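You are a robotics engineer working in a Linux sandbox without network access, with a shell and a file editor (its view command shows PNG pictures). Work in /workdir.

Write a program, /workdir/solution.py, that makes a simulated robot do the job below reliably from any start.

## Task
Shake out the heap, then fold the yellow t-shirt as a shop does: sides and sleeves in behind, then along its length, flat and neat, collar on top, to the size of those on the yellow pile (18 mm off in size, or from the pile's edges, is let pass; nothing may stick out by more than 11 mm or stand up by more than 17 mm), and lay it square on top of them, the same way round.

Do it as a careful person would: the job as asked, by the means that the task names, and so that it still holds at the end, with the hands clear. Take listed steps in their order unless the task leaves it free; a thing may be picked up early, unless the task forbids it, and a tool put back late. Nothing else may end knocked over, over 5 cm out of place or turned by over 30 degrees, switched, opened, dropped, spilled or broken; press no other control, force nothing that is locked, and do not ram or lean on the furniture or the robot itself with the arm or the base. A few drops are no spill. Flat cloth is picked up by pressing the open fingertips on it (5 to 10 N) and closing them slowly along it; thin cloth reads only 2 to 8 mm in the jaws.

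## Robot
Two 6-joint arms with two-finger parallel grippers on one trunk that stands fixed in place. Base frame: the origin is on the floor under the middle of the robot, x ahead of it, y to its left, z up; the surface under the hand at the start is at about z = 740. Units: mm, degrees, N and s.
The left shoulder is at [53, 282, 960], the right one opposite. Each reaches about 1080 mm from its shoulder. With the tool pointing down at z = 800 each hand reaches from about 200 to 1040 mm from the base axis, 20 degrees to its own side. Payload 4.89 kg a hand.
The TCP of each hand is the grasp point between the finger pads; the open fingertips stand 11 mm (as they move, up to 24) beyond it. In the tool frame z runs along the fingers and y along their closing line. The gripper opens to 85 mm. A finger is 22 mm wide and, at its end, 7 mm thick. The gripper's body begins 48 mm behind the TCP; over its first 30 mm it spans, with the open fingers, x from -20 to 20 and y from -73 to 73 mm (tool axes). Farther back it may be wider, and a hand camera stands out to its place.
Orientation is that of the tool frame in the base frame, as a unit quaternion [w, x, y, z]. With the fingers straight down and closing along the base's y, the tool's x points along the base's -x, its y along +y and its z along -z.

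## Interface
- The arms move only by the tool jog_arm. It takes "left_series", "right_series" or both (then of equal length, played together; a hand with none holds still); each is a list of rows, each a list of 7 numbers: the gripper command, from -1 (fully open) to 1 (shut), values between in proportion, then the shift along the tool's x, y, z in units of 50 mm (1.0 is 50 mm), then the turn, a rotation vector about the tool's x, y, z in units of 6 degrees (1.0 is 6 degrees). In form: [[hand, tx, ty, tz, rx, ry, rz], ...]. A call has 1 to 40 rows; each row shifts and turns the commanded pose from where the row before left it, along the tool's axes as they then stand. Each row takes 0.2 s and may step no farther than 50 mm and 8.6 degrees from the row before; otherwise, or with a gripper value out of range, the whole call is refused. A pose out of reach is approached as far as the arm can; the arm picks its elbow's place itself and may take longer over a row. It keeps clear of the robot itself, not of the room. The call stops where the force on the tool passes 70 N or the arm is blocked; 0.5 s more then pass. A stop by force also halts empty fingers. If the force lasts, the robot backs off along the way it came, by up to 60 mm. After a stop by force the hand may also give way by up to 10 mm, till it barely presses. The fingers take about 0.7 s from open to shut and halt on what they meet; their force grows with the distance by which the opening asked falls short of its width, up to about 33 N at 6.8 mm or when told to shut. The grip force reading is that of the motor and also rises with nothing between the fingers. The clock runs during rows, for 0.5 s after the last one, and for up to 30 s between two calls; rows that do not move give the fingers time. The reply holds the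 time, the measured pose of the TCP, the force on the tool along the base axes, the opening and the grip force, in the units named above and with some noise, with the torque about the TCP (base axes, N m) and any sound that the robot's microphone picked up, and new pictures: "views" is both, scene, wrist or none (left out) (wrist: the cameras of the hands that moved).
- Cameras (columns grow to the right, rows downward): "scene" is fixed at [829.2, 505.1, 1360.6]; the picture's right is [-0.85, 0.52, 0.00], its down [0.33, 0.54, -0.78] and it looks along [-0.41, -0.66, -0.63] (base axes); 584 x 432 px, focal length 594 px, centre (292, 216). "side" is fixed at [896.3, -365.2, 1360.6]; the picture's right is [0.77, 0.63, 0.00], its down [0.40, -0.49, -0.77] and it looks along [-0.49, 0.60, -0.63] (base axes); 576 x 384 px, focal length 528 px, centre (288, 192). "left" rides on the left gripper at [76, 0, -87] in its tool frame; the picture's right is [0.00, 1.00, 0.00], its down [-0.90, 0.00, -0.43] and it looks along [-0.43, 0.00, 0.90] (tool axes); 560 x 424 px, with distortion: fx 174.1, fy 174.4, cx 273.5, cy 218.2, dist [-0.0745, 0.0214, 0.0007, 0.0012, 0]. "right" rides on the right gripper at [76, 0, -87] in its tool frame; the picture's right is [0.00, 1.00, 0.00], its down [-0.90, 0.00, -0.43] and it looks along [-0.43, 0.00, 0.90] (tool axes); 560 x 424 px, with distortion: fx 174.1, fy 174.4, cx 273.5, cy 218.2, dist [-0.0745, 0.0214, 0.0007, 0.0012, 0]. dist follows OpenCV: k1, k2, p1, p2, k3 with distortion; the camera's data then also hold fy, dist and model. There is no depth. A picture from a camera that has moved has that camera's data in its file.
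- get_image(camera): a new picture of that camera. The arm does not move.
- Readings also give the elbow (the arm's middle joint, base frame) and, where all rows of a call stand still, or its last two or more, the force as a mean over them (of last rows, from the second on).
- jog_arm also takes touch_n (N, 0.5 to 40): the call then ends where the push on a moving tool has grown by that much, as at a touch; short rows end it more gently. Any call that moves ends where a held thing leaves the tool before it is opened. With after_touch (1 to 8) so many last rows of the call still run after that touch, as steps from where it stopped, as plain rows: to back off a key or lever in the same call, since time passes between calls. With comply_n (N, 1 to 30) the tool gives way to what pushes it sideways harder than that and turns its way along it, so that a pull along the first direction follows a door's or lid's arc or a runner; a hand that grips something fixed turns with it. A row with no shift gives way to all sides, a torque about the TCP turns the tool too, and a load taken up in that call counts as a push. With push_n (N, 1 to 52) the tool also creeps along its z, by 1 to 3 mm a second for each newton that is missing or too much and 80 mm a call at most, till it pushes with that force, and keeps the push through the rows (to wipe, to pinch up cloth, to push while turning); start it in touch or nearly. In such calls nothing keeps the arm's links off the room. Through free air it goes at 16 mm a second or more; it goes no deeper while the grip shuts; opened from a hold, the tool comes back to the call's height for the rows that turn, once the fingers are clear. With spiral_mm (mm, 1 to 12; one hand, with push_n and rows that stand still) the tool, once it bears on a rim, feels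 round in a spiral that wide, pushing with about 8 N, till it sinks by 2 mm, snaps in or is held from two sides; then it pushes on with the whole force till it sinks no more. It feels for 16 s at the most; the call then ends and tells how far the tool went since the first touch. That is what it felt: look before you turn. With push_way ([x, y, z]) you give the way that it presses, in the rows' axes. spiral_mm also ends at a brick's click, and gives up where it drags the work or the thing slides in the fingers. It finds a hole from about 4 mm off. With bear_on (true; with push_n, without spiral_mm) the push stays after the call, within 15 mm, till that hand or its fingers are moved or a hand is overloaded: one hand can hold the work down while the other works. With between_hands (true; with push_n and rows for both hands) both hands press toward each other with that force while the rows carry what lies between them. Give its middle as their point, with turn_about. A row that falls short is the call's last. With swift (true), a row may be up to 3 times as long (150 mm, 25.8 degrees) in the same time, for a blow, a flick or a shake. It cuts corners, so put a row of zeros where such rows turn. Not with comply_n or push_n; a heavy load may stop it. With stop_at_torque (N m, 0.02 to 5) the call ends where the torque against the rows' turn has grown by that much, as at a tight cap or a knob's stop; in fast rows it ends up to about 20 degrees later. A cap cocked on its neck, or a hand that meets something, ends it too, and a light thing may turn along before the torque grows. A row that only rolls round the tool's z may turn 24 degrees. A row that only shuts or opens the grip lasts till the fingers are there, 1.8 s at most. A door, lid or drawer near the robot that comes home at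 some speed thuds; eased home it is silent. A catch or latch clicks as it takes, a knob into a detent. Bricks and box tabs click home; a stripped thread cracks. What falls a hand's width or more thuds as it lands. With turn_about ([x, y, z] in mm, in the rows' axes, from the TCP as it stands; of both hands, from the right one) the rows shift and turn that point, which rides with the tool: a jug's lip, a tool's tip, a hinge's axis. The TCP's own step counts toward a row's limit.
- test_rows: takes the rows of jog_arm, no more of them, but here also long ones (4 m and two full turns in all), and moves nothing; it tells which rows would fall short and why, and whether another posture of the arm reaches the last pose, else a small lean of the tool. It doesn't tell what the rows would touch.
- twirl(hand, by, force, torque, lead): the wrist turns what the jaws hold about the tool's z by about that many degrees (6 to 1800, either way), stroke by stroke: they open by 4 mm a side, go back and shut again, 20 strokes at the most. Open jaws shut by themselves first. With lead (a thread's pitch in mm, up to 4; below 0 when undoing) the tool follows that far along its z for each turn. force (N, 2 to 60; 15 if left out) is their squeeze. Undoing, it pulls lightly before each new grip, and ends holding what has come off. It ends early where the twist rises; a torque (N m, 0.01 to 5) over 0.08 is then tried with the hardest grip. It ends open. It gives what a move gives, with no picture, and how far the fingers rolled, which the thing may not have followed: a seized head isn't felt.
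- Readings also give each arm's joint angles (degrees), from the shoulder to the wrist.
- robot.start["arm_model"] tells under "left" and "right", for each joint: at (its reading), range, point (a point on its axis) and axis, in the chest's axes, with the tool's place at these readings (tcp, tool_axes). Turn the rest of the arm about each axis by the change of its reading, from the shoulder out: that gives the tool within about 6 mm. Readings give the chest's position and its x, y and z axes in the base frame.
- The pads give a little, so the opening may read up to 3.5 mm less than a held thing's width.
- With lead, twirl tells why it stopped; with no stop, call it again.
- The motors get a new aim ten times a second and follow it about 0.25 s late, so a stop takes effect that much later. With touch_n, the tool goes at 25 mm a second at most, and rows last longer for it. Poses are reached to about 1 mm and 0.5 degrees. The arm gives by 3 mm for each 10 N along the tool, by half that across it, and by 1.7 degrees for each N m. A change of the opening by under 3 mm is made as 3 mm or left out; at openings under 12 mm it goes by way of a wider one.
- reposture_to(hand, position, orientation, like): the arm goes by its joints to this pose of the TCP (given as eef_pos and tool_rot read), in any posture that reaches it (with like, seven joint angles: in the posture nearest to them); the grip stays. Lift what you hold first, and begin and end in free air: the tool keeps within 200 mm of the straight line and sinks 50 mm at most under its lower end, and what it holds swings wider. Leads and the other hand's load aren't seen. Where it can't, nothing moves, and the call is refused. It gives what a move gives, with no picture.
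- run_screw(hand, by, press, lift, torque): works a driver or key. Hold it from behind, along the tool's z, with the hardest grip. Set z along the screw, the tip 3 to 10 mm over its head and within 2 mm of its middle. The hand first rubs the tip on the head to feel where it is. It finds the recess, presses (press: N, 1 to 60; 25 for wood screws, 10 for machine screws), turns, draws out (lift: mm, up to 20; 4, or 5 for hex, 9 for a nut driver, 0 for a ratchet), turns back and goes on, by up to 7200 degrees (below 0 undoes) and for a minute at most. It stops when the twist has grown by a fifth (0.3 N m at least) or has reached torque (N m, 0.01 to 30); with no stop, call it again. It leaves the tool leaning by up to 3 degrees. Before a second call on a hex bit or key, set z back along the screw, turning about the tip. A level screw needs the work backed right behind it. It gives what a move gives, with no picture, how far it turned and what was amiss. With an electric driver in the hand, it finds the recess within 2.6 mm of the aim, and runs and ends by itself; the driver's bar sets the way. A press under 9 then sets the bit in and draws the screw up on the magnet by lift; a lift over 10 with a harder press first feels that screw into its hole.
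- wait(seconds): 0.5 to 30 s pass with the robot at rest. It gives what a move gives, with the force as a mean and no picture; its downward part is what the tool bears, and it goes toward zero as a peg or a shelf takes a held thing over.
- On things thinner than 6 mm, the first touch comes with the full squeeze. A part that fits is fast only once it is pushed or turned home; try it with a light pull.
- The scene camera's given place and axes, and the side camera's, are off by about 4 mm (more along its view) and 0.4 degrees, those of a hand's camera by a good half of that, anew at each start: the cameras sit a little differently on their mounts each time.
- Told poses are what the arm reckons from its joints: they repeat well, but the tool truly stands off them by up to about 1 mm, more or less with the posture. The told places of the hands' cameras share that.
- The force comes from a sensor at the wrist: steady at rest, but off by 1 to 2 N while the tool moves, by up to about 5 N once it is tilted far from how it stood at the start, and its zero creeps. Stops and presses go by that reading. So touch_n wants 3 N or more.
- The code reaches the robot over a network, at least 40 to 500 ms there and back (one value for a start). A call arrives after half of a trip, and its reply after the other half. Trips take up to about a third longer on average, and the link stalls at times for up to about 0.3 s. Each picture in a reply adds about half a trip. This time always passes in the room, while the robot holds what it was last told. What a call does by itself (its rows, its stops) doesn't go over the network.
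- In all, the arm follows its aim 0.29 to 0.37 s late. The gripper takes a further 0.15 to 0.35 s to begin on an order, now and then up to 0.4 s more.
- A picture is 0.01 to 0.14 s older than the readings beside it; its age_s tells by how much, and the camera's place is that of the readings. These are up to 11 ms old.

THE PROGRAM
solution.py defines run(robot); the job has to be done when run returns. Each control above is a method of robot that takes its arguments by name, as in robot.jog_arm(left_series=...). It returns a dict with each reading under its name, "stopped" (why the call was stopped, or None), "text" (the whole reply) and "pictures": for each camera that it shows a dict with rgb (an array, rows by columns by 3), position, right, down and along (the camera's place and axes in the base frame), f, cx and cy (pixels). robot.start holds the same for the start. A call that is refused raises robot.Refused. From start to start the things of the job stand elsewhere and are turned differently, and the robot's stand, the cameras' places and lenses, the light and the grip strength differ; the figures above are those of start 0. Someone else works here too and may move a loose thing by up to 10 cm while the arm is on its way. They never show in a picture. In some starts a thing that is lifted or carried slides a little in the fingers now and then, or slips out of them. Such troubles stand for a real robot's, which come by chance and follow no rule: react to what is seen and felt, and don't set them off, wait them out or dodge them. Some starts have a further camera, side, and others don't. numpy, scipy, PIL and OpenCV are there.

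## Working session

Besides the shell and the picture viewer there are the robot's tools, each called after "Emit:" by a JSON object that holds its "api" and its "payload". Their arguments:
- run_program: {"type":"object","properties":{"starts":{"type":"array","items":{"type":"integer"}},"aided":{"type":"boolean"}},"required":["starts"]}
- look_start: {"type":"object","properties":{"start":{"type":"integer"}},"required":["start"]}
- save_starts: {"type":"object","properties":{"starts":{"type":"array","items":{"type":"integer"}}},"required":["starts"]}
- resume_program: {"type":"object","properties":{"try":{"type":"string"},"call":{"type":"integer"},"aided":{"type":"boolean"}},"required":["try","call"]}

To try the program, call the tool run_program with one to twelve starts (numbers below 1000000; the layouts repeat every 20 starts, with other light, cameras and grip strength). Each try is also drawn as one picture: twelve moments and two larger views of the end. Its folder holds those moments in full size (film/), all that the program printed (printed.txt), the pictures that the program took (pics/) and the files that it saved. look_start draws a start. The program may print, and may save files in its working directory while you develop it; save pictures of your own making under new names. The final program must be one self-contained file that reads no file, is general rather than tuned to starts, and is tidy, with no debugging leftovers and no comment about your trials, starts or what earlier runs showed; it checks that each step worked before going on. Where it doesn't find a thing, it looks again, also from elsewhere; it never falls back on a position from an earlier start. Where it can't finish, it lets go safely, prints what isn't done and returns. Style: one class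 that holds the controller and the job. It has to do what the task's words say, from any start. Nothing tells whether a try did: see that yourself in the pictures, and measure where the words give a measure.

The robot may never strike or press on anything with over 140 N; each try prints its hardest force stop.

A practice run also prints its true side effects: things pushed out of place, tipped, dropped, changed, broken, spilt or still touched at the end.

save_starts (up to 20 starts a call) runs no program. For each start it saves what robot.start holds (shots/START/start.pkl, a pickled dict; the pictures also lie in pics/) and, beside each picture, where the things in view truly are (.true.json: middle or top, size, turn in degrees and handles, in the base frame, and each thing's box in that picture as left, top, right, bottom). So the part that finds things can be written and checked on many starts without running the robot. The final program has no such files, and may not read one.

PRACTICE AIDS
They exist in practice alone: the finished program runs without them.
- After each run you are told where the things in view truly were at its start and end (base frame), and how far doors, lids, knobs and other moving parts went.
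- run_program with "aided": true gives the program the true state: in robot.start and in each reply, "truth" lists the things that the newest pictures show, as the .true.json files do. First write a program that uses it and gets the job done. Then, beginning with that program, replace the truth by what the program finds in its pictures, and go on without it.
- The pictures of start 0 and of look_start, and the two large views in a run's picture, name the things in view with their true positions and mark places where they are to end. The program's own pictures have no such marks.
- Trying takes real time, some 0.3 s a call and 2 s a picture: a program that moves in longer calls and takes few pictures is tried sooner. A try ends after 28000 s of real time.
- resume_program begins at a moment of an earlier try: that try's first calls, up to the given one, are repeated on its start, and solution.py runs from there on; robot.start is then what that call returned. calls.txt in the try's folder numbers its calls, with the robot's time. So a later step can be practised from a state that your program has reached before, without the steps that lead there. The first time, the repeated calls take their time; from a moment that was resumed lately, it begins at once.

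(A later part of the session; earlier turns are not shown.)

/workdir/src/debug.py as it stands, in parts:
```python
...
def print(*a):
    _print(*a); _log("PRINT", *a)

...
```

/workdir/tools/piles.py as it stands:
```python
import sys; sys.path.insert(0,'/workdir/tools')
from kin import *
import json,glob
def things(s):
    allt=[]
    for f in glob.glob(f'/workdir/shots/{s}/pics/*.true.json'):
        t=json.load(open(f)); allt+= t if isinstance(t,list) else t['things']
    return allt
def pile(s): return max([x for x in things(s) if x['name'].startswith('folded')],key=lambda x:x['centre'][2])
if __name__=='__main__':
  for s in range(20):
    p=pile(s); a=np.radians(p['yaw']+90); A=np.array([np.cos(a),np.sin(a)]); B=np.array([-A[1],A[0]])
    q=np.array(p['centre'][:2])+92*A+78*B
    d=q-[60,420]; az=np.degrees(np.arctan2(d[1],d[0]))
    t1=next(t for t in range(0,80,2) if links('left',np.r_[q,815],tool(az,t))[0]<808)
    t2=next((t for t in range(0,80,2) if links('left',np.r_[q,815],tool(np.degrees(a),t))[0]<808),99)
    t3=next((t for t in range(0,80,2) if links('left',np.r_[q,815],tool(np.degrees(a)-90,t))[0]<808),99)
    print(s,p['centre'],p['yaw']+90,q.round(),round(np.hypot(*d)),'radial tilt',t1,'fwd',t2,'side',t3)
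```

```bash
cd /workdir && cat src/debug.py; cat tools/final.py; cat tools/brief.py
```

```text
# ======== development only ========
import time, traceback
T0 = time.time()
LOG = open("log.txt", "w")
_print = print
def _log(*a):
    _print(*a, file=LOG, flush=True)
def _truth(self):
    for t in self.state.get("truth") or []:
        if t["name"] == "yellow t-shirt":
            return {k: t.get(k) for k in ("own_corners", "neck", "top_z", "lies_open", "corners")}
def _fmt(v):
    if isinstance(v, SimpleNamespace):
        return {k: _fmt(x) for k, x in vars(v).items() if not (isinstance(x, np.ndarray) and x.size > 12)}
    if isinstance(v, np.ndarray): return v.round(2 if abs(v).max() <= 1 else 0).tolist() if 0 < v.size < 13 else "arr"
    if isinstance(v, (float, np.floating)): return round(float(v), 2)
    if isinstance(v, (list, tuple)): return [_fmt(x) for x in v]
    if isinstance(v, dict): return {k: _fmt(x) for k, x in v.items()}
    return v if not isinstance(v, np.bool_) else bool(v)
CALLS = [0]
CAP = 600
def _wrap(name, before=True, after=True, truth=False):
    if name not in ShirtFolder.__dict__: return
    f = ShirtFolder.__dict__[name]
    static = isinstance(f, staticmethod)
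    g = f.__func__ if static else f
    def w(self, *a, **k):
        if before: _log(f"[t={self.state['t']:.0f} c{CALLS[0]}] > {name}", _fmt([x for x in a if not isinstance(x, SimpleNamespace)]), _fmt(k) or "")
        r = g(*a, **k) if static else g(self, *a, **k)
        if after: _log(f"[t={self.state['t']:.0f} c{CALLS[0]}] < {name}", _fmt(r), *(("w", self.state["left_width"], self.state["right_width"],
                        "aim", _fmt(self.aim["left"][:3]), _fmt(self.aim["right"][:3])) if name in ("pinch", "stretch") else ()), (_truth(self) or "") if truth else "")
        return r
    setattr(ShirtFolder, name, w)
_jog = ShirtFolder.jog
def jog(self, series, **o):
    CALLS[0] += 1
    if self.state["t"] > CAP: raise TimeoutError("dev cap")
    try:
        _jog(self, series, **o)
    finally:
        if (self.state["stopped"] and "touch_n" not in o) or "out of reach" in self.state["text"]:
            _log("   STOP c%d" % CALLS[0], self.state["stopped"], [l for l in self.state["text"].split("\n") if "reach" in l], self.state["left_wrist_force"], self.state["right_wrist_force"])
ShirtFolder.jog = jog
for n in ("take_by_far_corners", "take_by_trailing_corner", "lay_sideways", "take_by_sleeves", "fold_side", "fold_length", "stack", "let_go", "take_off_pile"):
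    _wrap(n, after=False)
for n in ("pinch", "stretch", "find_body", "find_sides", "measure_flat", "measure_pile", "lies_ready", "measure_packet"):
    _wrap(n, before=False)
for n in ("find_shirt", "look_at_folded", "fault_on_pile"):
    _wrap(n, before=False, truth=True)
_th = ShirtFolder.take_hold
def take_hold(self, hands, sweep=None, least=0.6):
    if least > 2: _log("   HOLD", {h: self.aim_in_reach()[h].round().tolist() for h in hands})
    return _th(self, hands, sweep, least)
ShirtFolder.take_hold = take_hold
_rl = ShirtFolder.release
def release(self, hands, *legs, **k):
    if not self.holding: _log("   EMPTY", self.state["left_width"], self.state["right_width"])
    return _rl(self, hands, *legs, **k)
ShirtFolder.release = release
_tp = ShirtFolder.top_of_pile
def top_of_pile(self, middle, height):
    outline, logo = _tp(self, middle, height)
    if self.on_pile:
        p = self.pile; axes = np.array([direction(p.turn), left_of(direction(p.turn))]).T
        o = (outline - p.middle) @ axes + [7, 0]
        _log("   EDGES", (np.array([o.max(0), -o.min(0)]) - [p.length / 2, p.width / 2]).round().tolist(), "logo %.2f" % (len(logo) / len(p.logo)), ((logo.mean(0) - p.logo.mean(0)) @ axes).round() if len(logo) else "")
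    return outline, logo
ShirtFolder.top_of_pile = top_of_pile
_cs = ShirtFolder.check_sides
def check_sides(self, shirt, flat):
    at = flat.collar @ flat.ahead
    found = np.array([edges(shirt.points, flat.ahead, at + s - 12, at + s + 12) for s in (60, 140, 240, 330, 415)])
    chest = found[:3].mean(0)
    _log("   SIDES width-pile %.0f" % (np.ptp(chest) - self.pile.width), ((found - chest) * [-1, 1]).round().T.tolist(), "slack %.1f" % self.slack())
    _cs(self, shirt, flat)
ShirtFolder.check_sides = check_sides
_mp = ShirtFolder.measure_packet
def measure_packet(self, shirt, ahead):
    p = fit_rectangle(shirt.points, heading(ahead))
    across = (shirt.points - p.middle) @ left_of(direction(p.turn))
    _log("   PACKET L %.0f W %.0f out %.0f pile %.0f %.0f" % (p.length, p.width, abs(across).max() - p.width / 2, self.pile.length, self.pile.width))
    return _mp(self, shirt, ahead)
ShirtFolder.measure_packet = measure_packet
_arch = ShirtFolder.arch
def arch(self, goals, height, tilt, lean, stroke):
    legs = _arch(self, goals, height, tilt, lean, stroke)
    self.arches = getattr(self, "arches", []) + [(tilt, lean, legs)]
    return legs
ShirtFolder.arch = arch
_roomy = ShirtFolder.roomy
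def roomy(self, choices, enough=12.0):
    self.arches = []
    legs = _roomy(self, choices, enough)
    for tilt, lean, l in self.arches:
        if l is legs: _log("   ARCH tilt", tilt, "lean", lean, "room %.0f" % self.room_along(legs))
    return legs
ShirtFolder.roomy = roomy
def print(*a):
    _print(*a); _log("PRINT", *a)

def run(robot):
    f = ShirtFolder(robot)
    try:
        f.work()
        _log("DONE t=%.0f" % f.state["t"], _truth(f))
        if f.on_pile:
            p = f.pile; way = direction(p.turn); f.opening["right"] = 46
            legs = []
            for a, b in ((45, 75), (-30, 75), (-70, 62), (-35, 30), (45, 40), (10, 0), (-75, 0), (45, -40), (-35, -30), (-70, -62), (-30, -75), (45, -75)):
                at = p.middle + a * way + b * left_of(way)
                legs += [{"right": pose(at, up, p.turn + 90)} for up in (100, 70, 50, 50.5, 100)]
            f.move(*legs)
            _log("PATTED", f.fault_on_pile(), _truth(f))
    except TimeoutError as e:
        print("CAP", e)
    except Exception:
        traceback.print_exc()
    _log("END t=%.0f" % f.state["t"], _truth(f))
    piles = [t for t in f.state.get("truth") or [] if t["name"].startswith("folded")]
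    if piles: _log("PILE", max(piles, key=lambda t: t["centre"][2]))
"""usage: final.py out run... : the end state: stereo top view, height map and two raw views; the true pile's box in white"""
import sys,glob,re,ast,os; sys.path.insert(0,'/workdir/tools')
from height import *
from piles import pile
rows=[]
for r in sys.argv[2:]:
    d='runs/'+r; log=open(d+'/log.txt').read() if os.path.exists(d+'/log.txt') else ''
    m=re.findall(r"PILE (\{.*\})",log); P=ast.literal_eval(m[0]) if m else pile(int(r.split('start')[1])%20)
    if P['centre'][2]<770: P=pile(int(r.split('start')[1])%20)
    c=np.array(P['centre'][:2]); turn=P['yaw']+90; t=np.radians(turn); a=np.array([np.cos(t),np.sin(t)]); l=np.array([-a[1],a[0]])
    solo=[q for q in sorted(glob.glob(d+'/pics/*_right.png')) if not os.path.exists(q.replace('_right','_left'))]; G=int(os.environ.get('G',-1)); cams=[load(q) for q in (solo[-4:] if G<0 else solo[4*G:4*G+4])]
    H,S,im=sweep(cams,c,turn,np.arange(780,840,1.0))
    col=cv2.applyColorMap(np.clip((H-785)*255/45,0,255).astype('u1'),cv2.COLORMAP_TURBO); col[S<0.1]=0
    core=H[35:165,40:160][S[35:165,40:160]>0.1]-785
    s='%s median %.0f p90 %.0f p99 %.0f'%(r,np.median(core),np.percentile(core,90),np.percentile(core,99))
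    m=re.findall(r"PATTED .*? (\{.*\})",log) if G==3 else re.findall(r"DONE t=\d+ (\{.*\})",log)
    if m:
        T=ast.literal_eval(m[0]); K=(np.array(T['corners']+[T['neck']])[:,:2]-c)@np.array([a,l]).T
        s+=' | top %.0f corners %s neck %s'%(T['top_z']-785,K[:4].round().astype(int).tolist(),K[4].round())
    print(s)
    ims=[cv2.resize(x,(300,300),interpolation=cv2.INTER_CUBIC) for x in (im[:,:,::-1].copy(),col)]
    for x in ims: cv2.rectangle(x,(150-107,150-122),(150+107,150+122),(255,255,255),1)
    cv2.putText(ims[0],r,(3,14),0,0.5,(255,255,255),1)
    for cam in (cams[0],cams[2],cams[3]):
        u,v=project(cam,np.array([[np.r_[c,805]]])); u,v=float(u[0,0]),float(v[0,0]); h=130
        ims.append(cv2.warpAffine(cam['rgb'][:,:,::-1],np.array([[150/h,0,150-u*150/h],[0,150/h,150-v*150/h]]),(300,300),flags=cv2.INTER_CUBIC))
    rows.append(np.hstack(ims))
cv2.imwrite(sys.argv[1],np.vstack(rows))
import sys,re,ast
for r in sys.argv[1:]:
    print('##',r); out=[]; tr=None
    for l in open(f'runs/{r}/log.txt'):
        m=re.match(r"\[t=(\d+) c(\d+)\] ([<>]) (\w+) ?(.*)",l)
        if not m:
            if l.startswith(('END','DONE','PATTED')):
                k=re.search(r"'top_z': ([\d.]+)",l); out.append('\n'+l[:10]+(' top %d'%(float(k[1])-785) if k else ''))
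            elif not l.startswith('PILE'): out.append('\n  '+l.strip()[:170])
            continue
        t,c,d,n,rest=m.groups()
        if n=='find_shirt':
            k=re.search(r"'lies_open': ([\d.]+)",rest); out.append(f"\n{t:>4} c{c:<3} o{k[1] if k else '?'}")
        elif n=='look_at_folded':
            k=re.search(r"'top_z': ([\d.]+)",rest); out.append(f"\n{t:>4} c{c:<3} folded top {float(k[1])-740 if k else 0:.0f}")
        elif n=='find_body':
            b=ast.literal_eval(rest.strip()); import math; out.append(f" fit{b['fit']:.2f} {'UP' if b['face_up'] else 'dn'} {math.degrees(math.atan2(b['up'][1],b['up'][0])):4.0f}")
        elif n=='measure_flat':
            b=ast.literal_eval(rest.strip())
            if b: out.append(" L%s W%s sl%.0f slv%s"%('/'.join('%d'%x for x in b['lengths']),'/'.join('%d'%x for x in b['widths']),b['slant'],'/'.join('%.1f'%(x/1000) for x in b['sleeves'])))
        elif n=='find_sides':
            b=ast.literal_eval(rest.strip()); out.append(' ['+' '.join(''.join(c if p else '-' for c,p in zip('cs',s)) for s in b)+']')
        elif n=='lies_ready': out.append(' READY' if 'True' in rest else '')
        elif n=='pinch': out.append(' p'+('!' if 'False' in rest else '')+'/'.join(re.findall(r"w ([\d.]+) ([\d.]+)",rest)[0]))
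        elif d=='>': out.append(' '+{'take_by_far_corners':'FAR','take_by_trailing_corner':'TRAIL','turn_over':'t','lay_sideways':'t','take_by_sleeves':'T'}.get(n,n))
    print(''.join(out))
```

```bash
cd /workdir && G=2 python tools/final.py tmp/f1.png 027_start100 027_start101 027_start102 027_start105 027_start106 && G=2 python tools/final.py tmp/f2.png 027_start107 027_start111 027_start113 027_start114 027_start117; grep -h EDGES runs/027_start*/log.txt
```

```text
027_start100 median 21 p90 32 p99 53 | top 39 corners [[-125, -95], [99, -117], [105, 98], [-115, 101]] neck [120.  -5.]
027_start101 median 20 p90 26 p99 51 | top 36 corners [[-116, -97], [95, -115], [102, 95], [-115, 101]] neck [114.  -8.]
027_start102 median 20 p90 28 p99 50 | top 31 corners [[-120, -105], [111, -89], [103, 97], [-128, 95]] neck [114.   5.]
027_start105 median 25 p90 30 p99 49 | top 30 corners [[-117, 98], [-128, -99], [107, -120], [113, 103]] neck [126. -20.]
027_start106 median 26 p90 32 p99 52 | top 31 corners [[-124, 103], [-134, -88], [100, -118], [110, 89]] neck [119.  -7.]
027_start107 median 23 p90 31 p99 54 | top 32 corners [[-130, -92], [104, -105], [100, 111], [-120, 107]] neck [115.  -2.]
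027_start111 median 21 p90 28 p99 52 | top 30 corners [[-105, 102], [-122, -95], [105, -122], [127, 78]] neck [129. -15.]
027_start113 median 23 p90 32 p99 52 | top 31 corners [[-127, -98], [106, -106], [106, 98], [-120, 105]] neck [116.  -4.]
027_start114 median 22 p90 28 p99 47
027_start117 median 23 p90 29 p99 53 | top 31 corners [[-117, 107], [-130, -98], [94, -106], [103, 107]] neck [112.   3.]
   EDGES [[-1.0, -2.0], [7.0, 6.0]] logo 1.01 [ 7. -7.]
   EDGES [[1.0, -2.0], [9.0, 7.0]] logo 0.99 [ 5. -6.]
   EDGES [[-9.0, -1.0], [4.0, 9.0]] logo 1.00 [  6. -13.]
   EDGES [[-6.0, -0.0], [4.0, 10.0]] logo 0.98 [  3. -13.]
   EDGES [[1.0, 2.0], [5.0, 3.0]] logo 1.01 [ 13. -10.]
   EDGES [[-2.0, 3.0], [7.0, 3.0]] logo 1.01 [11. -9.]
   EDGES [[2.0, 1.0], [3.0, 14.0]] logo 0.98 [ 27. -12.]
   EDGES [[1.0, 0.0], [5.0, 15.0]] logo 0.95 [ 26. -11.]
   EDGES [[3.0, 4.0], [9.0, 9.0]] logo 0.98 [18. -0.]
   EDGES [[5.0, 4.0], [9.0, 9.0]] logo 0.96 [17. -1.]
   EDGES [[-4.0, 5.0], [5.0, 3.0]] logo 0.95 [16. -7.]
   EDGES [[-1.0, 5.0], [6.0, 2.0]] logo 0.95 [14. -7.]
   EDGES [[-6.0, -3.0], [9.0, 11.0]] logo 1.02 [26. -6.]
   EDGES [[-2.0, 1.0], [10.0, 1.0]] logo 1.01 [13. -8.]
   EDGES [[-2.0, 1.0], [10.0, 3.0]] logo 0.98 [13. -8.]
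   EDGES [[-5.0, 1.0], [17.0, 12.0]] logo 0.98 [  2. -11.]
   EDGES [[-5.0, 4.0], [9.0, 5.0]] logo 0.94 [11.  1.]
   EDGES [[-3.0, 4.0], [10.0, 5.0]] logo 0.94 [10.  2.]
```

View /workdir/tmp/f1.png

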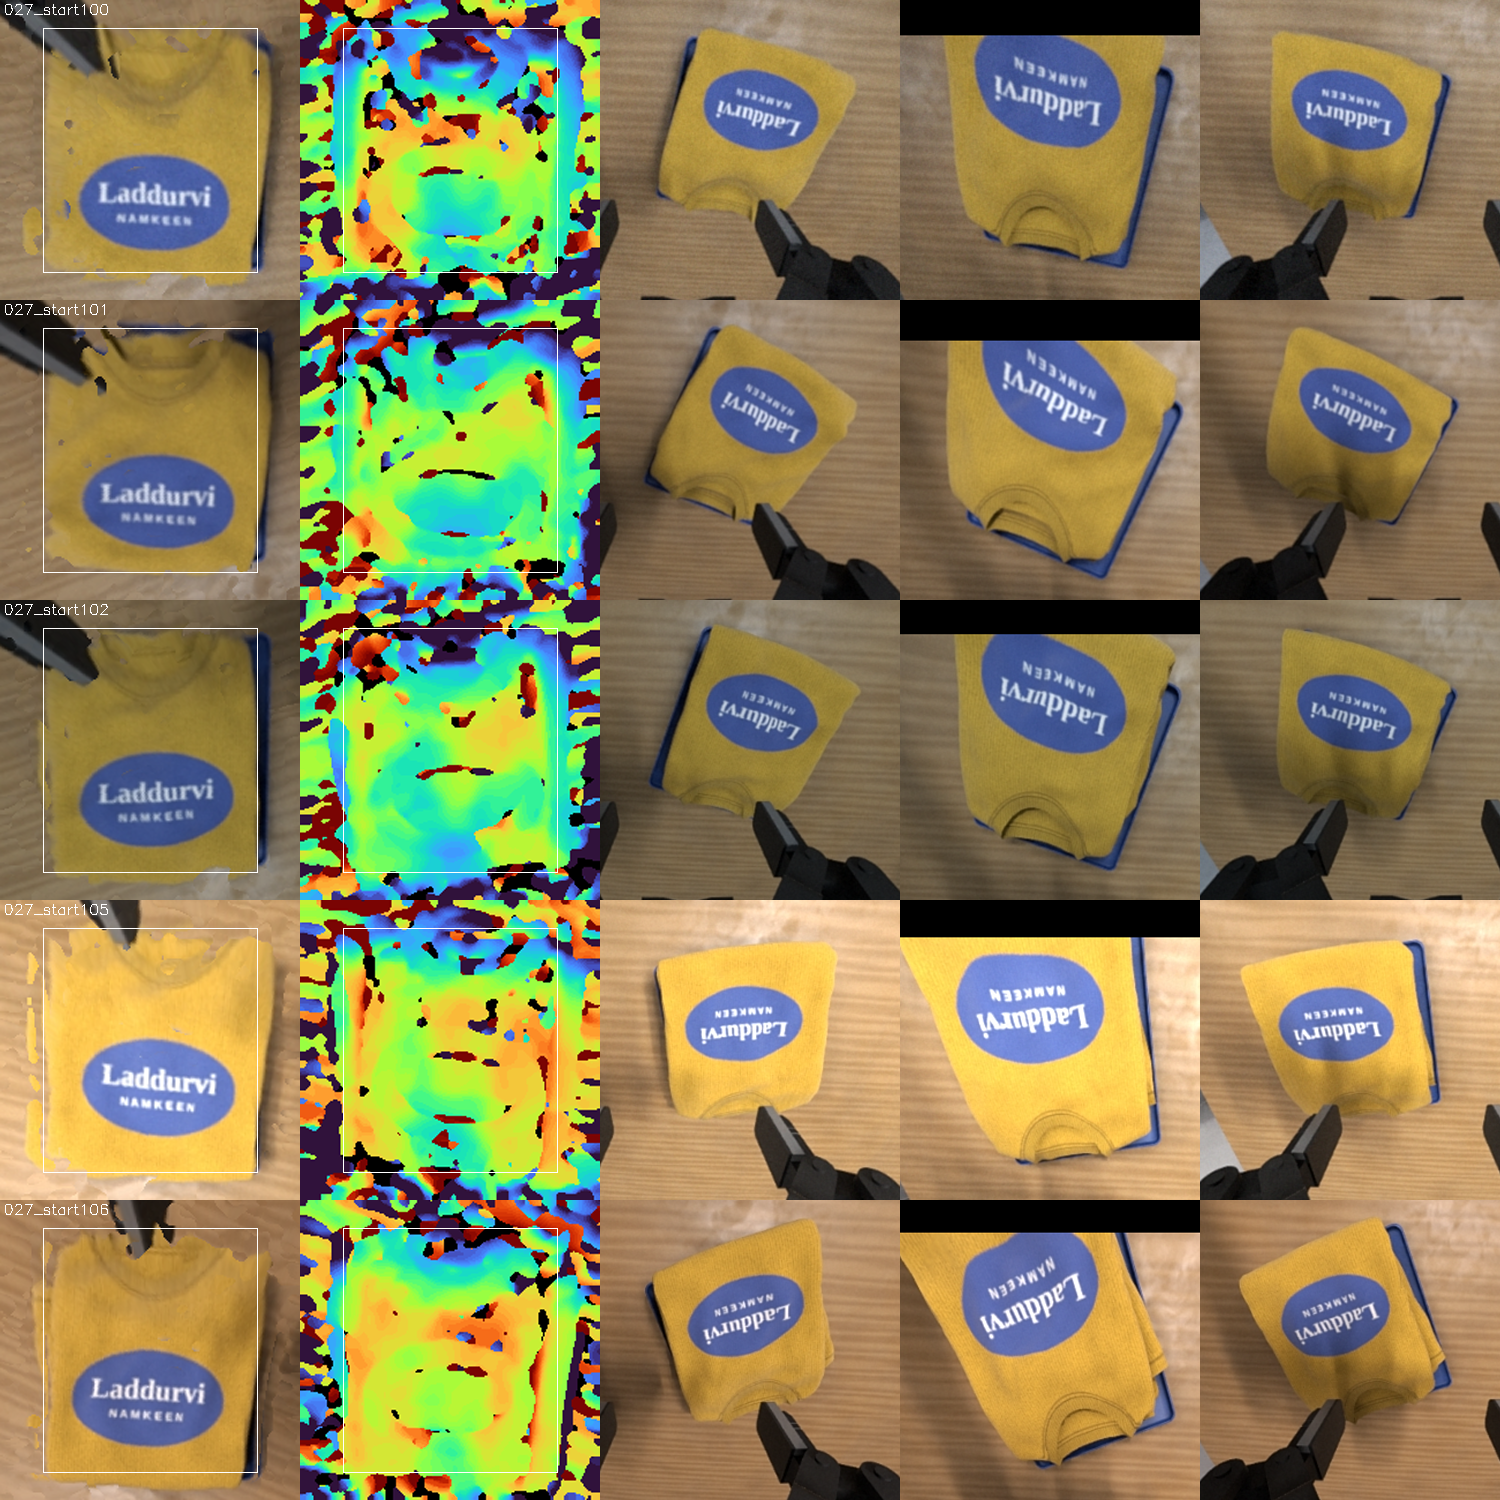

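View /workdir/tmp/f2.png

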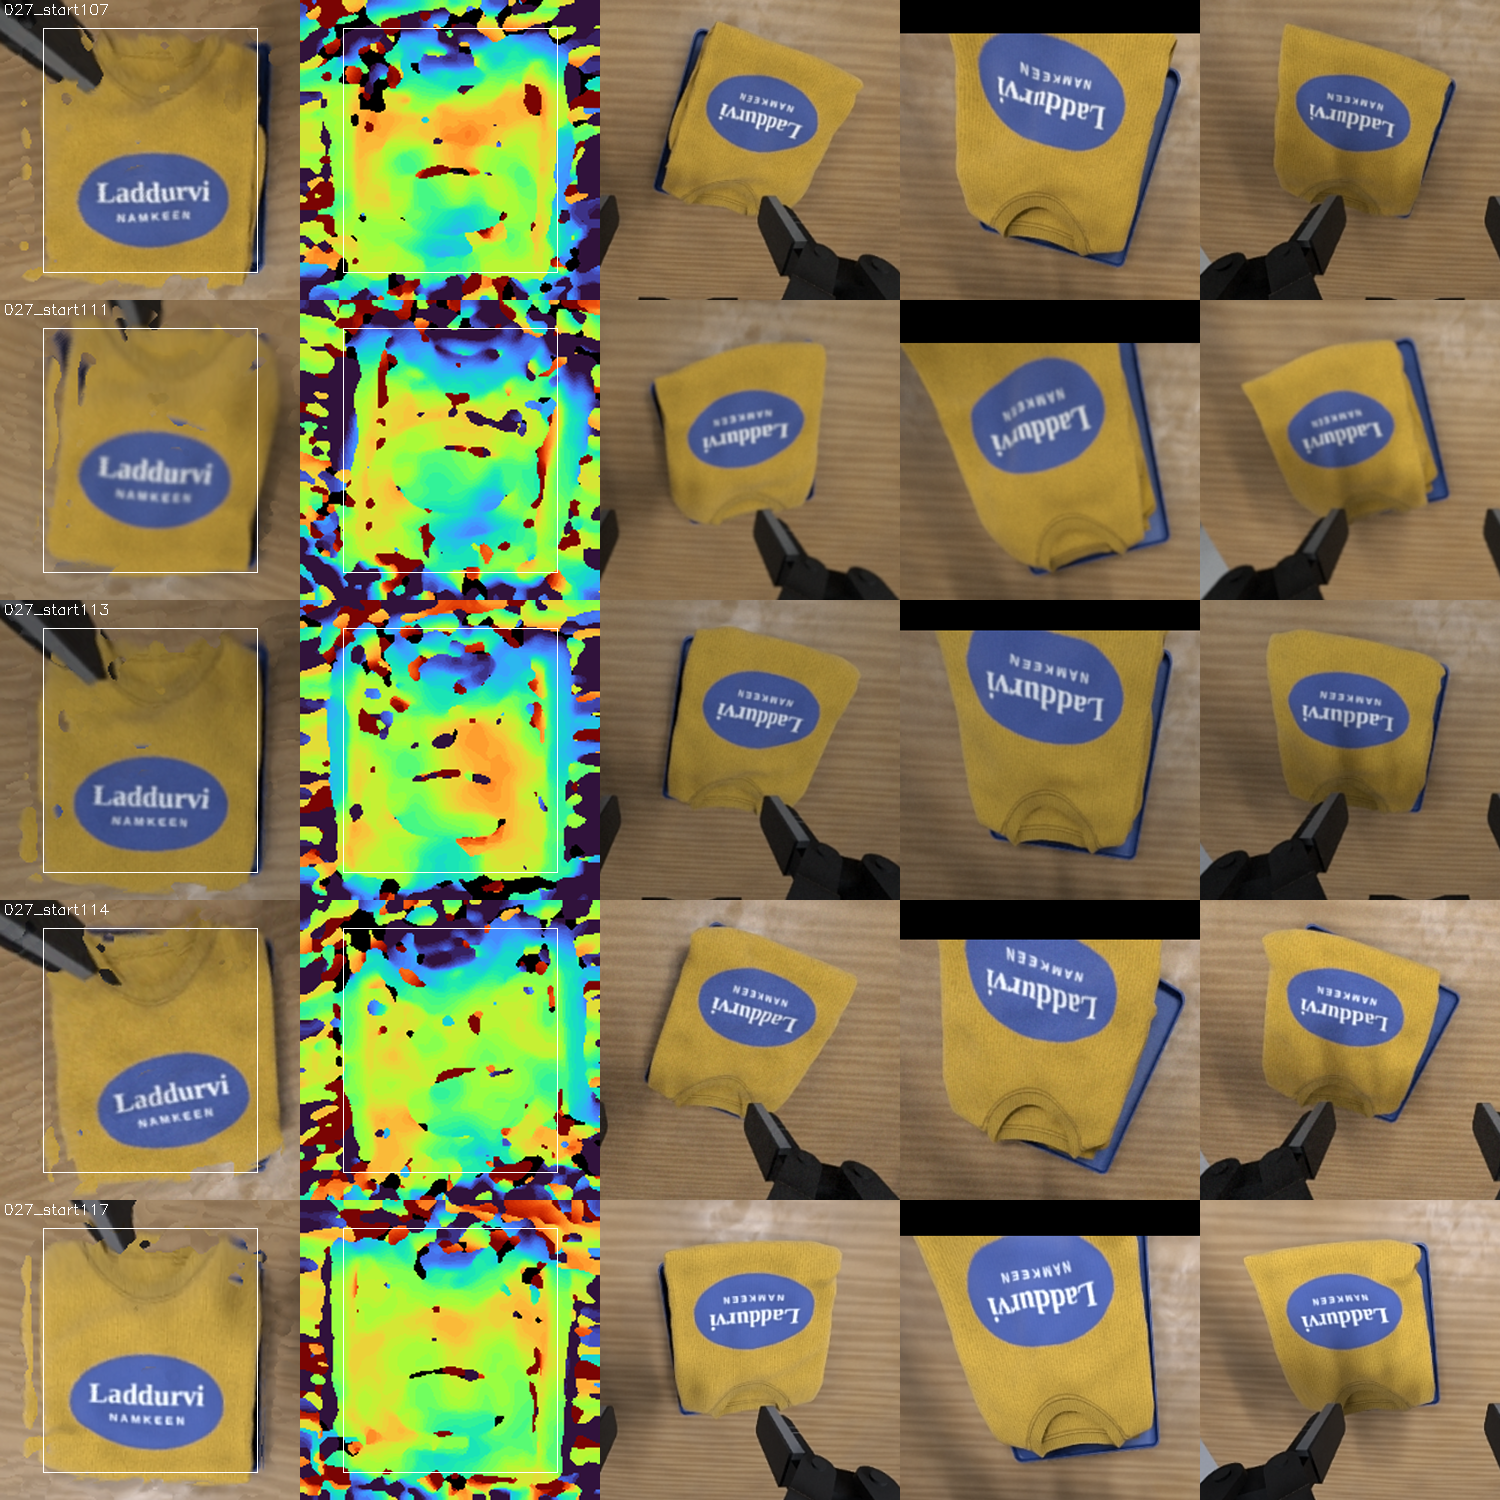

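```bash
cd /workdir && cat > tools/bias.py <<'EOF'
import sys,re,ast,glob,os,numpy as np
rows=[]
for d in sorted(sum([glob.glob('runs/%s_start*'%b) for b in sys.argv[1:]],[])):
    if not os.path.exists(d+'/log.txt'): continue
    log=open(d+'/log.txt').read()
    m=re.findall(r"PILE (\{.*\})",log); e=re.findall(r"DONE t=\d+ (\{.*\})",log)
    if not m or not e: continue
    P=ast.literal_eval(m[0]); T=ast.literal_eval(e[0])
    if P['centre'][2]<770: continue
    c=np.array(P['centre'][:2]); t=np.radians(P['yaw']+90); a=np.array([np.cos(t),np.sin(t)]); l=np.array([-a[1],a[0]])
    K=(np.array(T['corners'])[:,:2]-c)@np.array([a,l]).T; N=(np.array(T['neck'])[:2]-c)@np.array([a,l]).T
    q={}
    for k in K: q[(k[0]>0,k[1]>0)]=k
    if len(q)<4: continue
    fl,fr,cl,cr=q[(False,True)],q[(False,False)],q[(True,True)],q[(True,False)]
    mp=re.findall(r"< measure_pile (\{.*?\})",log)[-1]; mp=ast.literal_eval(mp)
    dm=(np.array(mp['middle'])-c)@np.array([a,l]).T; dt=(mp['turn']-P['yaw']-90+180)%360-180
    pk=ast.literal_eval(re.findall(r"< measure_packet (\{.*?\})",log)[-1])
    rows.append([*fl,*fr,*cl,*cr,*N,(fl[1]+fr[1])/2,(cl[1]+cr[1])/2,*dm,dt])
    print(d[5:].ljust(13),'pile',c.round(),'turn %4.0f'%((np.degrees(t)+180)%360-180),'pk turn %4.0f L%.0f W%.0f'%(pk['turn'],pk['length'],pk['width']),'foldL',fl.round(),'foldR',fr.round(),'colL',cl.round(),'colR',cr.round(),'neck',N.round(),'meas',dm.round(),'%.1f'%dt)
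R=np.array(rows); print('mean',R.mean(0).round(1)); print('std ',R.std(0).round(1))
EOF
python tools/bias.py 025 026 027; grep -h "DONE" runs/027_start106/log.txt
```

```text
025_start61   pile [ 460. -290.] turn  -23 pk turn   89 L241 W208 foldL [-114.   97.] foldR [-118.  -93.] colL [ 97. 111.] colR [116. -92.] neck [123.   4.] meas [3. 0.] -1.6
025_start66   pile [ 560. -320.] turn   21 pk turn  -85 L235 W199 foldL [-118.   95.] foldR [-116. -100.] colL [ 98. 104.] colR [113. -97.] neck [117.   6.] meas [ 2. -2.] 0.8
025_start67   pile [ 485. -304.] turn  -15 pk turn   85 L228 W210 foldL [-114.  104.] foldR [-119.  -92.] colL [ 92. 113.] colR [107. -83.] neck [107.  11.] meas [3. 1.] -0.9
025_start71   pile [ 429. -338.] turn   17 pk turn   79 L238 W203 foldL [-100.   97.] foldR [-112.  -91.] colL [123.  83.] colR [ 102. -123.] neck [126.  -6.] meas [ 6. -3.] -2.2
026_start82   pile [ 604. -212.] turn  -20 pk turn   91 L236 W203 foldL [-114.   91.] foldR [-104. -107.] colL [109.  84.] colR [ 110. -100.] neck [118.   0.] meas [ 2. -5.] -0.2
026_start83   pile [ 590. -294.] turn  -21 pk turn   89 L237 W205 foldL [-112.   87.] foldR [-116. -105.] colL [107.  92.] colR [ 106. -119.] neck [123. -18.] meas [-1. -3.] -0.9
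026_start84   pile [ 559. -413.] turn    7 pk turn   86 L236 W196 foldL [-103.   93.] foldR [-115.  -93.] colL [113.  80.] colR [  96. -102.] neck [121. -17.] meas [ 5. -5.] -1.0
026_start89   pile [ 509. -320.] turn  -12 pk turn   89 L237 W200 foldL [-109.   95.] foldR [-127.  -99.] colL [102.  89.] colR [ 111. -108.] neck [117.  -4.] meas [0. 0.] -0.7
026_start90   pile [ 585. -333.] turn   21 pk turn   88 L238 W212 foldL [-121.   95.] foldR [-123. -107.] colL [103. 105.] colR [ 107. -105.] neck [120.  -2.] meas [-1.  0.] -0.9
026_start93   pile [ 561. -200.] turn   -8 pk turn   88 L241 W205 foldL [-125.   91.] foldR [-114. -103.] colL [100.  99.] colR [ 115. -102.] neck [121.  -8.] meas [-0.  1.] -0.6
026_start95   pile [ 453. -290.] turn    2 pk turn   89 L232 W200 foldL [-114.   97.] foldR [-124. -100.] colL [101.  89.] colR [  98. -101.] neck [104.  -2.] meas [ 1. -0.] -0.6
026_start96   pile [ 596. -387.] turn  -12 pk turn   86 L236 W198 foldL [-106.  100.] foldR [-121.  -91.] colL [117.  90.] colR [ 105. -103.] neck [117. -11.] meas [ 4. -2.] -0.8
026_start98   pile [ 514. -237.] turn   10 pk turn  -87 L231 W195 foldL [-122.   92.] foldR [-112.  -93.] colL [ 99. 108.] colR [123. -87.] neck [122.  -2.] meas [-2. -3.] -0.3
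026_start99   pile [ 616. -324.] turn  -11 pk turn   88 L238 W212 foldL [-124.   96.] foldR [-119. -105.] colL [ 89. 101.] colR [107. -99.] neck [106.  10.] meas [2. 0.] -1.1
027_start100  pile [ 446. -317.] turn  -11 pk turn   86 L231 W217 foldL [-115.  101.] foldR [-125.  -95.] colL [105.  98.] colR [  99. -117.] neck [120.  -5.] meas [ 4. -0.] -1.6
027_start101  pile [ 459. -290.] turn  -23 pk turn   85 L231 W215 foldL [-115.  101.] foldR [-116.  -97.] colL [102.  95.] colR [  95. -115.] neck [114.  -8.] meas [6. 1.] -1.0
027_start102  pile [ 607. -213.] turn  -20 pk turn   85 L238 W208 foldL [-128.   95.] foldR [-120. -105.] colL [103.  97.] colR [111. -89.] neck [114.   5.] meas [1. 0.] -0.1
027_start105  pile [ 535. -290.] turn   10 pk turn  -88 L244 W219 foldL [-117.   98.] foldR [-128.  -99.] colL [113. 103.] colR [ 107. -120.] neck [126. -20.] meas [2. 1.] -2.0
027_start106  pile [ 562. -319.] turn   21 pk turn  -88 L247 W209 foldL [-124.  103.] foldR [-134.  -88.] colL [110.  89.] colR [ 100. -118.] neck [119.  -7.] meas [-1.  1.] -0.8
027_start107  pile [ 486. -304.] turn  -15 pk turn   88 L240 W211 foldL [-120.  107.] foldR [-130.  -92.] colL [100. 111.] colR [ 104. -105.] neck [115.  -2.] meas [-1.  2.] -1.7
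027_start111  pile [ 428. -338.] turn   16 pk turn   85 L239 W205 foldL [-105.  102.] foldR [-122.  -95.] colL [127.  78.] colR [ 105. -122.] neck [129. -15.] meas [ 9. -1.] -0.9
027_start113  pile [ 559. -200.] turn   -8 pk turn   87 L240 W218 foldL [-120.  105.] foldR [-127.  -98.] colL [106.  98.] colR [ 106. -106.] neck [116.  -4.] meas [-2.  3.] -0.8
027_start117  pile [ 464. -269.] turn    7 pk turn   84 L237 W213 foldL [-117.  107.] foldR [-130.  -98.] colL [103. 107.] colR [  94. -106.] neck [112.   3.] meas [2. 3.] -0.8
mean [-1.155e+02  9.770e+01 -1.205e+02 -9.760e+01  1.052e+02  9.670e+01
  1.059e+02 -1.053e+02  1.178e+02 -4.000e+00  1.000e-01 -4.300e+00
  2.000e+00 -4.000e-01 -9.000e-01]
std  [ 7.1  5.4  7.   5.6  8.8 10.   7.  11.1  6.2  8.4  4.8  9.2  2.9  2.
  0.6]
DONE t=299 {'own_corners': [[606.0, -226.0, 791.0], [654.0, -361.0, 789.0], [588.0, -300.0, 791.0], [590.0, -340.0, 805.0]], 'neck': [676.0, -283.0, 787.0], 'top_z': 816.0, 'lies_open': 0.31, 'corners': [[409.0, -267.0, 801.0], [468.0, -449.0, 798.0], [698.0, -393.0, 786.0], [633.0, -196.0, 787.0]]}
```

```bash
cd /workdir && cat > tools/bias2.py <<'EOF'
import sys,re,ast,glob,os,numpy as np
sys.path.insert(0,'/workdir/src')
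rows=[]
for d in sorted(sum([glob.glob('runs/%s_start*'%b) for b in sys.argv[1:]],[])):
    if not os.path.exists(d+'/log.txt'): continue
    log=open(d+'/log.txt').read()
    m=re.findall(r"PILE (\{.*\})",log); e=re.findall(r"DONE t=\d+ (\{.*\})",log)
    if not m or not e: continue
    P=ast.literal_eval(m[0]); T=ast.literal_eval(e[0])
    if P['centre'][2]<770: continue
    c=np.array(P['centre'][:2]); t=np.radians(P['yaw']+90); a=np.array([np.cos(t),np.sin(t)]); l=np.array([-a[1],a[0]])
    def rot(C,c,a):
        l=np.array([-a[1],a[0]])
        K=(np.array(C)[:,:2]-c)@np.array([a,l]).T
        q={}
        for k in K: q[(k[0]>0,k[1]>0)]=k
        fl,fr,cl,cr=q[(False,True)],q[(False,False)],q[(True,True)],q[(True,False)]
        return np.degrees([((cl-fl)[1]/(cl-fl)[0]+(cr-fr)[1]/(cr-fr)[0])/2,-(fl-fr)[0]/(fl-fr)[1],-(cl-cr)[0]/(cl-cr)[1]])
    r=rot(T['corners'],c,a)
    mp=ast.literal_eval(re.findall(r"< measure_pile (\{.*?\})",log)[-1]); dt=(mp['turn']-P['yaw']-90+180)%360-180
    pk=ast.literal_eval(re.findall(r"< measure_packet (\{.*?\})",log)[-1])
    T0=ast.literal_eval(re.findall(r"< look_at_folded \{.*?\} (\{.*\})",log)[-1])
    tt=np.radians(pk['turn']); r0=rot(T0['corners'],np.array(pk['middle']),-np.array([np.cos(tt),np.sin(tt)]))
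    hold=re.findall(r"HOLD (\{.*\})",log)
    pin=re.findall(r"< pinch True w ([\d.]+) ([\d.]+) aim (\[.*?\]) (\[.*?\])",log)[-1]
    L,R=np.array(eval(pin[2])),np.array(eval(pin[3])); ah=np.array([np.cos(tt),np.sin(tt)])
    ask=np.degrees((R-L)[:2]@ah/np.linalg.norm(L-R))
    print(d[5:].ljust(13),c.round(),'turn %4.0f'%((np.degrees(t)+180)%360-180),'pk %4.0f'%pk['turn'],'rot',r.round(1),'before',r0.round(1),'diff',(r-r0-dt).round(1),'ask %.1f'%ask,'w',pin[0],pin[1], ast.literal_eval(hold[-1])['left'][4:],ast.literal_eval(hold[-1])['right'][4:])
EOF
python tools/bias2.py 025 026 027
```

```text
Traceback (most recent call last):
  File "/workdir/tools/bias2.py", line 28, in <module>
    print(d[5:].ljust(13),c.round(),'turn %4.0f'%((np.degrees(t)+180)%360-180),'pk %4.0f'%pk['turn'],'rot',r.round(1),'before',r0.round(1),'diff',(r-r0-dt).round(1),'ask %.1f'%ask,'w',pin[0],pin[1], ast.literal_eval(hold[-1])['left'][4:],ast.literal_eval(hold[-1])['right'][4:])
                                                                                                                                                                                                                        ~~~~^^^^
IndexError: list index out of range
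```

```bash
cd /workdir && python tools/bias2.py 026 027
```

```text
026_start82   [ 604. -212.] turn  -20 pk   91 rot [0.1 2.9 0.4] before [-0.3 -2.  -1.5] diff [0.5 5.1 2. ] ask -1.4 w 8.3 7.6 [10.0, -6.0] [-6.0, -2.0]
026_start83   [ 590. -294.] turn  -21 pk   89 rot [-1.1 -1.4 -0.3] before [-1.3 -2.4 -2.8] diff [1.  1.8 3.3] ask -1.6 w 7.7 7.7 [10.0, -7.0] [-10.0, -5.0]
026_start84   [ 559. -413.] turn    7 pk   86 rot [-3.1 -3.6 -5.1] before [-1.5  1.1  1.6] diff [-0.6 -3.7 -5.8] ask 2.4 w 9.2 7.6 [10.0, -7.0] [-10.0, -5.0]
026_start89   [ 509. -320.] turn  -12 pk   89 rot [-2.  -5.3  2.7] before [-0.6  1.2 -3.1] diff [-0.7 -5.8  6.4] ask 3.0 w 8.1 7.5 [10.0, -6.0] [-10.0, -6.0]
026_start90   [ 585. -333.] turn   21 pk   88 rot [ 1.6 -0.4  1.3] before [ 0.1  0.6 -1.6] diff [ 2.4 -0.2  3.8] ask 1.0 w 8.4 8.1 [10.0, -6.0] [-10.0, -6.0]
026_start93   [ 561. -200.] turn   -8 pk   88 rot [1.2 3.3 4.3] before [-0.9 -2.8 -4.2] diff [2.7 6.6 9.1] ask -0.8 w 7.6 8.0 [10.0, -7.0] [-8.0, -3.0]
026_start95   [ 453. -290.] turn    2 pk   89 rot [-1.4 -2.9 -1.1] before [0.3 0.  0.2] diff [-1.1 -2.3 -0.8] ask 2.2 w 8.2 6.6 [10.0, -6.0] [-10.0, -6.0]
026_start96   [ 596. -387.] turn  -12 pk   86 rot [-2.8 -4.4 -3.5] before [1.2 2.3 4. ] diff [-3.2 -5.8 -6.7] ask 2.7 w 8.0 7.2 [10.0, -6.0] [-10.0, -6.0]
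026_start98   [ 514. -237.] turn   10 pk  -87 rot [3.  3.1 6.9] before [-1.  -2.3 -4.8] diff [ 4.2  5.7 12. ] ask -1.6 w 7.2 8.0 [-10.0, 6.0] [10.0, 6.0]
026_start99   [ 616. -324.] turn  -11 pk   88 rot [1.3 1.3 5. ] before [-1.3 -2.4 -3.1] diff [3.7 4.7 9.2] ask -2.3 w 8.8 6.8 [10.0, -7.0] [-10.0, -5.0]
027_start100  [ 446. -317.] turn  -11 pk   86 rot [-3.3 -2.9 -1.6] before [1.  3.4 2. ] diff [-2.6 -4.6 -2. ] ask 4.7 w 10.9 7.2 [10.0, -6.0] [-10.0, -6.0]
027_start101  [ 459. -290.] turn  -23 pk   85 rot [-3.2 -0.5 -2. ] before [2.1 2.3 4.1] diff [-4.3 -1.7 -5.1] ask 3.2 w 9.6 7.0 [9.0, -6.0] [-11.0, -6.0]
027_start102  [ 607. -213.] turn  -20 pk   85 rot [2.3 2.3 2.5] before [-0.5 -0.4 -0.2] diff [2.9 2.8 2.9] ask -0.9 w 7.2 8.0 [9.0, -7.0] [-4.0, 2.0]
027_start105  [ 535. -290.] turn   10 pk  -88 rot [-1.9 -3.3 -1.5] before [-0.5  1.3 -0.7] diff [ 0.6 -2.6  1.2] ask 0.5 w 6.9 6.9 [-10.0, 5.0] [10.0, 7.0]
027_start106  [ 562. -319.] turn   21 pk  -88 rot [-5.4 -3.  -2.7] before [ 0.8 -1.3 -0.1] diff [-5.4 -1.  -1.9] ask -1.0 w 6.8 7.2 [-10.0, 6.0] [10.0, 6.0]
027_start107  [ 486. -304.] turn  -15 pk   88 rot [-1.1 -2.9  1. ] before [-0.7  0.1 -2.2] diff [ 1.3 -1.3  5. ] ask 0.8 w 7.2 7.2 [10.0, -6.0] [-10.0, -6.0]
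027_start111  [ 428. -338.] turn   16 pk   85 rot [-6.3 -4.9 -6.6] before [ 0.4  1.  -1.3] diff [-5.8 -5.  -4.4] ask 0.3 w 7.1 7.6 [9.0, -7.0] [-10.0, -5.0]
027_start113  [ 559. -200.] turn   -8 pk   87 rot [-2.  -1.9 -0.2] before [1.9 2.9 1.2] diff [-3.2 -4.  -0.6] ask 3.8 w 7.7 7.2 [10.0, -6.0] [-6.0, -2.0]
027_start117  [ 464. -269.] turn    7 pk   84 rot [-1.  -3.7 -2.4] before [0.6 2.  1.5] diff [-0.8 -4.8 -3.1] ask 3.8 w 8.0 7.6 [9.0, -6.0] [-11.0, -6.0]
```

```bash
cd /workdir && cat >> tools/bias2.py <<'EOF'
    rows.append([(2*r[0]+r[1]+r[2])/4,r[0],dt,ask,c[0],c[1],(np.degrees(t)+180)%360-180])
R=np.array(rows)
for y,name in ((R[:,0],'mean'),(R[:,1],'sides')):
  for cols in ([3],[3,5],[3,5,6],[3,4,5,6]):
    X=np.c_[np.ones(len(R)),(R-[0,0,0,0,530,-290,0])[:,cols]]
    b=np.linalg.lstsq(X,y,rcond=None)[0]; print(name,cols,b.round(3),'rms %.2f'%(y-X@b).std(),'raw %.2f'%np.sqrt((y**2).mean()))
EOF
python tools/bias2.py 026 027 | tail -8
```

```text
mean [3] [-0.458 -0.633] rms 2.15 raw 2.76
mean [3, 5] [-0.563 -0.479  0.022] rms 1.78 raw 2.76
mean [3, 5, 6] [-0.635 -0.497  0.02  -0.024] rms 1.75 raw 2.76
mean [3, 4, 5, 6] [-0.798 -0.325  0.01   0.021 -0.013] rms 1.67 raw 2.76
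sides [3] [-0.851 -0.495] rms 2.17 raw 2.76
sides [3, 5] [-0.937 -0.369  0.018] rms 1.93 raw 2.76
sides [3, 5, 6] [-0.989 -0.382  0.016 -0.017] rms 1.91 raw 2.76
sides [3, 4, 5, 6] [-1.198 -0.161  0.013  0.018 -0.004] rms 1.80 raw 2.76
```

```bash
cd /workdir && python tools/brief.py $(ls runs | grep -E '^02[67]') > tmp/b.txt; python - <<'EOF'
import re
txt=open('/workdir/tmp/b.txt').read().split('## ')[1:]
for t in txt:
    name=t.split('\n')[0]
    ready=[l for l in t.split('\n') if 'READY' in l]
    done=re.findall(r"DONE.*top (\d+)",t); pat=re.findall(r"PATTED.*top (\d+)",t)
    ft=re.findall(r"folded top (\d+)",t)
    n=len(re.findall(r" t p",t))
    print(name[3:].ljust(10),'lays',n,'top',done,pat,'folded',ft,ready[0][:80] if ready else '')
EOF
```

```text
_start82   lays 2 top ['40'] ['32'] folded ['31', '46']  140 c42  o0.98 fit0.98 dn  -90 L481/473/479 W348/340 sl-1 slv8.0/7.3 [cs cs] RE
_start83   lays 2 top ['33'] ['28'] folded ['31', '42']  162 c42  o0.98 fit0.97 dn  -93 L480/476/476 W340/335 sl1 slv7.6/7.4 [cs cs] REA
_start84   lays 3 top ['42'] ['34'] folded ['38', '51']  281 c74  o0.95 fit0.95 dn  -90 L458/466/471 W333/336 sl2 slv7.0/7.9 [cs cs] REA
_start88   lays 10 top ['38'] [] folded ['35', '47']  399 c115 o0.95 fit0.95 dn  -90 L469/474/473 W332/342 sl4 slv6.8/7.1 [cs cs] REA
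_start89   lays 3 top ['34'] ['37'] folded ['24', '41']  281 c72  o0.97 fit0.99 dn  -90 L477/471/471 W348/344 sl-0 slv8.4/7.5 [cs cs] RE
_start90   lays 3 top ['35'] ['30'] folded ['35', '44']  183 c50  o0.97 fit0.95 dn  -90 L473/475/477 W332/335 sl2 slv7.4/7.5 [cs cs] REA
_start93   lays 2 top ['36'] ['32'] folded ['34', '43']  150 c41  o0.99 fit0.99 dn  -96 L480/478/478 W350/346 sl0 slv7.8/7.5 [cs cs] REA
_start94   lays 8 top [] [] folded []  523 c141 o0.98 fit0.98 dn  -93 L473/477/475 W346/342 sl2 slv7.0/7.5 [cs cs] REA
_start95   lays 7 top ['40'] ['32'] folded ['35', '41']  351 c92  o0.96 fit0.98 dn  -90 L461/477/475 W344/345 sl-0 slv7.0/6.2 [cs cs] RE
_start96   lays 5 top ['39'] ['36'] folded ['31', '47']  334 c87  o0.99 fit0.99 dn  -93 L476/481/477 W354/348 sl1 slv7.8/7.7 [cs cs] REA
_start98   lays 4 top ['35'] ['29'] folded ['29', '43']  311 c80  o0.97 fit0.98 dn   93 L463/469/464 W343/338 sl2 slv6.7/8.2 [cs cs] REA
_start99   lays 4 top ['37'] ['33'] folded ['26', '47']  313 c89  o0.98 fit0.99 dn  -96 L487/481/484 W350/345 sl1 slv7.7/7.0 [cs cs] REA
_start100  lays 4 top ['39'] ['37'] folded ['30', '52']  292 c84  o0.94 fit0.95 dn  -90 L461/476/469 W327/344 sl4 slv6.9/6.3 [cs cs] REA
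_start101  lays 8 top ['36'] ['32'] folded ['30', '46']  362 c98  o0.95 fit0.96 dn  -93 L473/479/476 W335/345 sl3 slv6.3/6.7 [cs cs] REA
_start102  lays 3 top ['31'] ['30'] folded ['29', '42']  186 c52  o0.98 fit0.97 dn  -96 L475/474/476 W344/335 sl3 slv7.5/8.0 [cs cs] REA
_start104  lays 6 top [] [] folded []  566 c140 o0.97 fit0.99 dn  -93 L477/469/472 W345/342 sl-1 slv7.6/6.8 [cs cs] RE
_start105  lays 2 top ['30'] ['30'] folded ['30', '48']  155 c41  o0.98 fit0.98 dn   96 L472/474/470 W346/344 sl2 slv6.7/8.5 [cs cs] REA
_start106  lays 2 top ['31'] ['28'] folded ['28', '47']  161 c41  o0.98 fit0.99 dn   93 L479/479/481 W351/344 sl1 slv7.8/8.4 [cs cs] REA
_start107  lays 3 top ['32'] ['30'] folded ['36', '39']  178 c49  o0.97 fit1.00 dn  -93 L481/471/477 W348/348 sl-1 slv8.2/6.9 [cs cs] RE
_start111  lays 11 top ['30'] [] folded ['26', '40']  450 c123 o0.97 fit0.98 dn  -93 L474/468/472 W342/339 sl-1 slv6.6/7.1 [cs cs] RE
_start112  lays 9 top [] [] folded ['35', '44']  494 c121 o0.98 fit0.99 dn   96 L473/473/473 W347/340 sl-1 slv7.5/7.1 [cs cs] RE
_start113  lays 2 top ['31'] ['30'] folded ['27', '44']  148 c43  o0.98 fit0.99 dn  -93 L484/474/478 W344/340 sl-1 slv8.2/6.9 [cs cs] RE
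_start114  lays 9 top [] [] folded ['31', '55']  232 c65  o0.94 fit0.95 dn  -90 L460/474/472 W338/332 sl0 slv7.3/6.6 [cs cs] REA
_start117  lays 4 top ['31'] ['29'] folded ['27', '37']  205 c61  o0.98 fit1.00 dn  -93 L482/478/481 W349/347 sl0 slv7.3/7.3 [cs cs] REA
```

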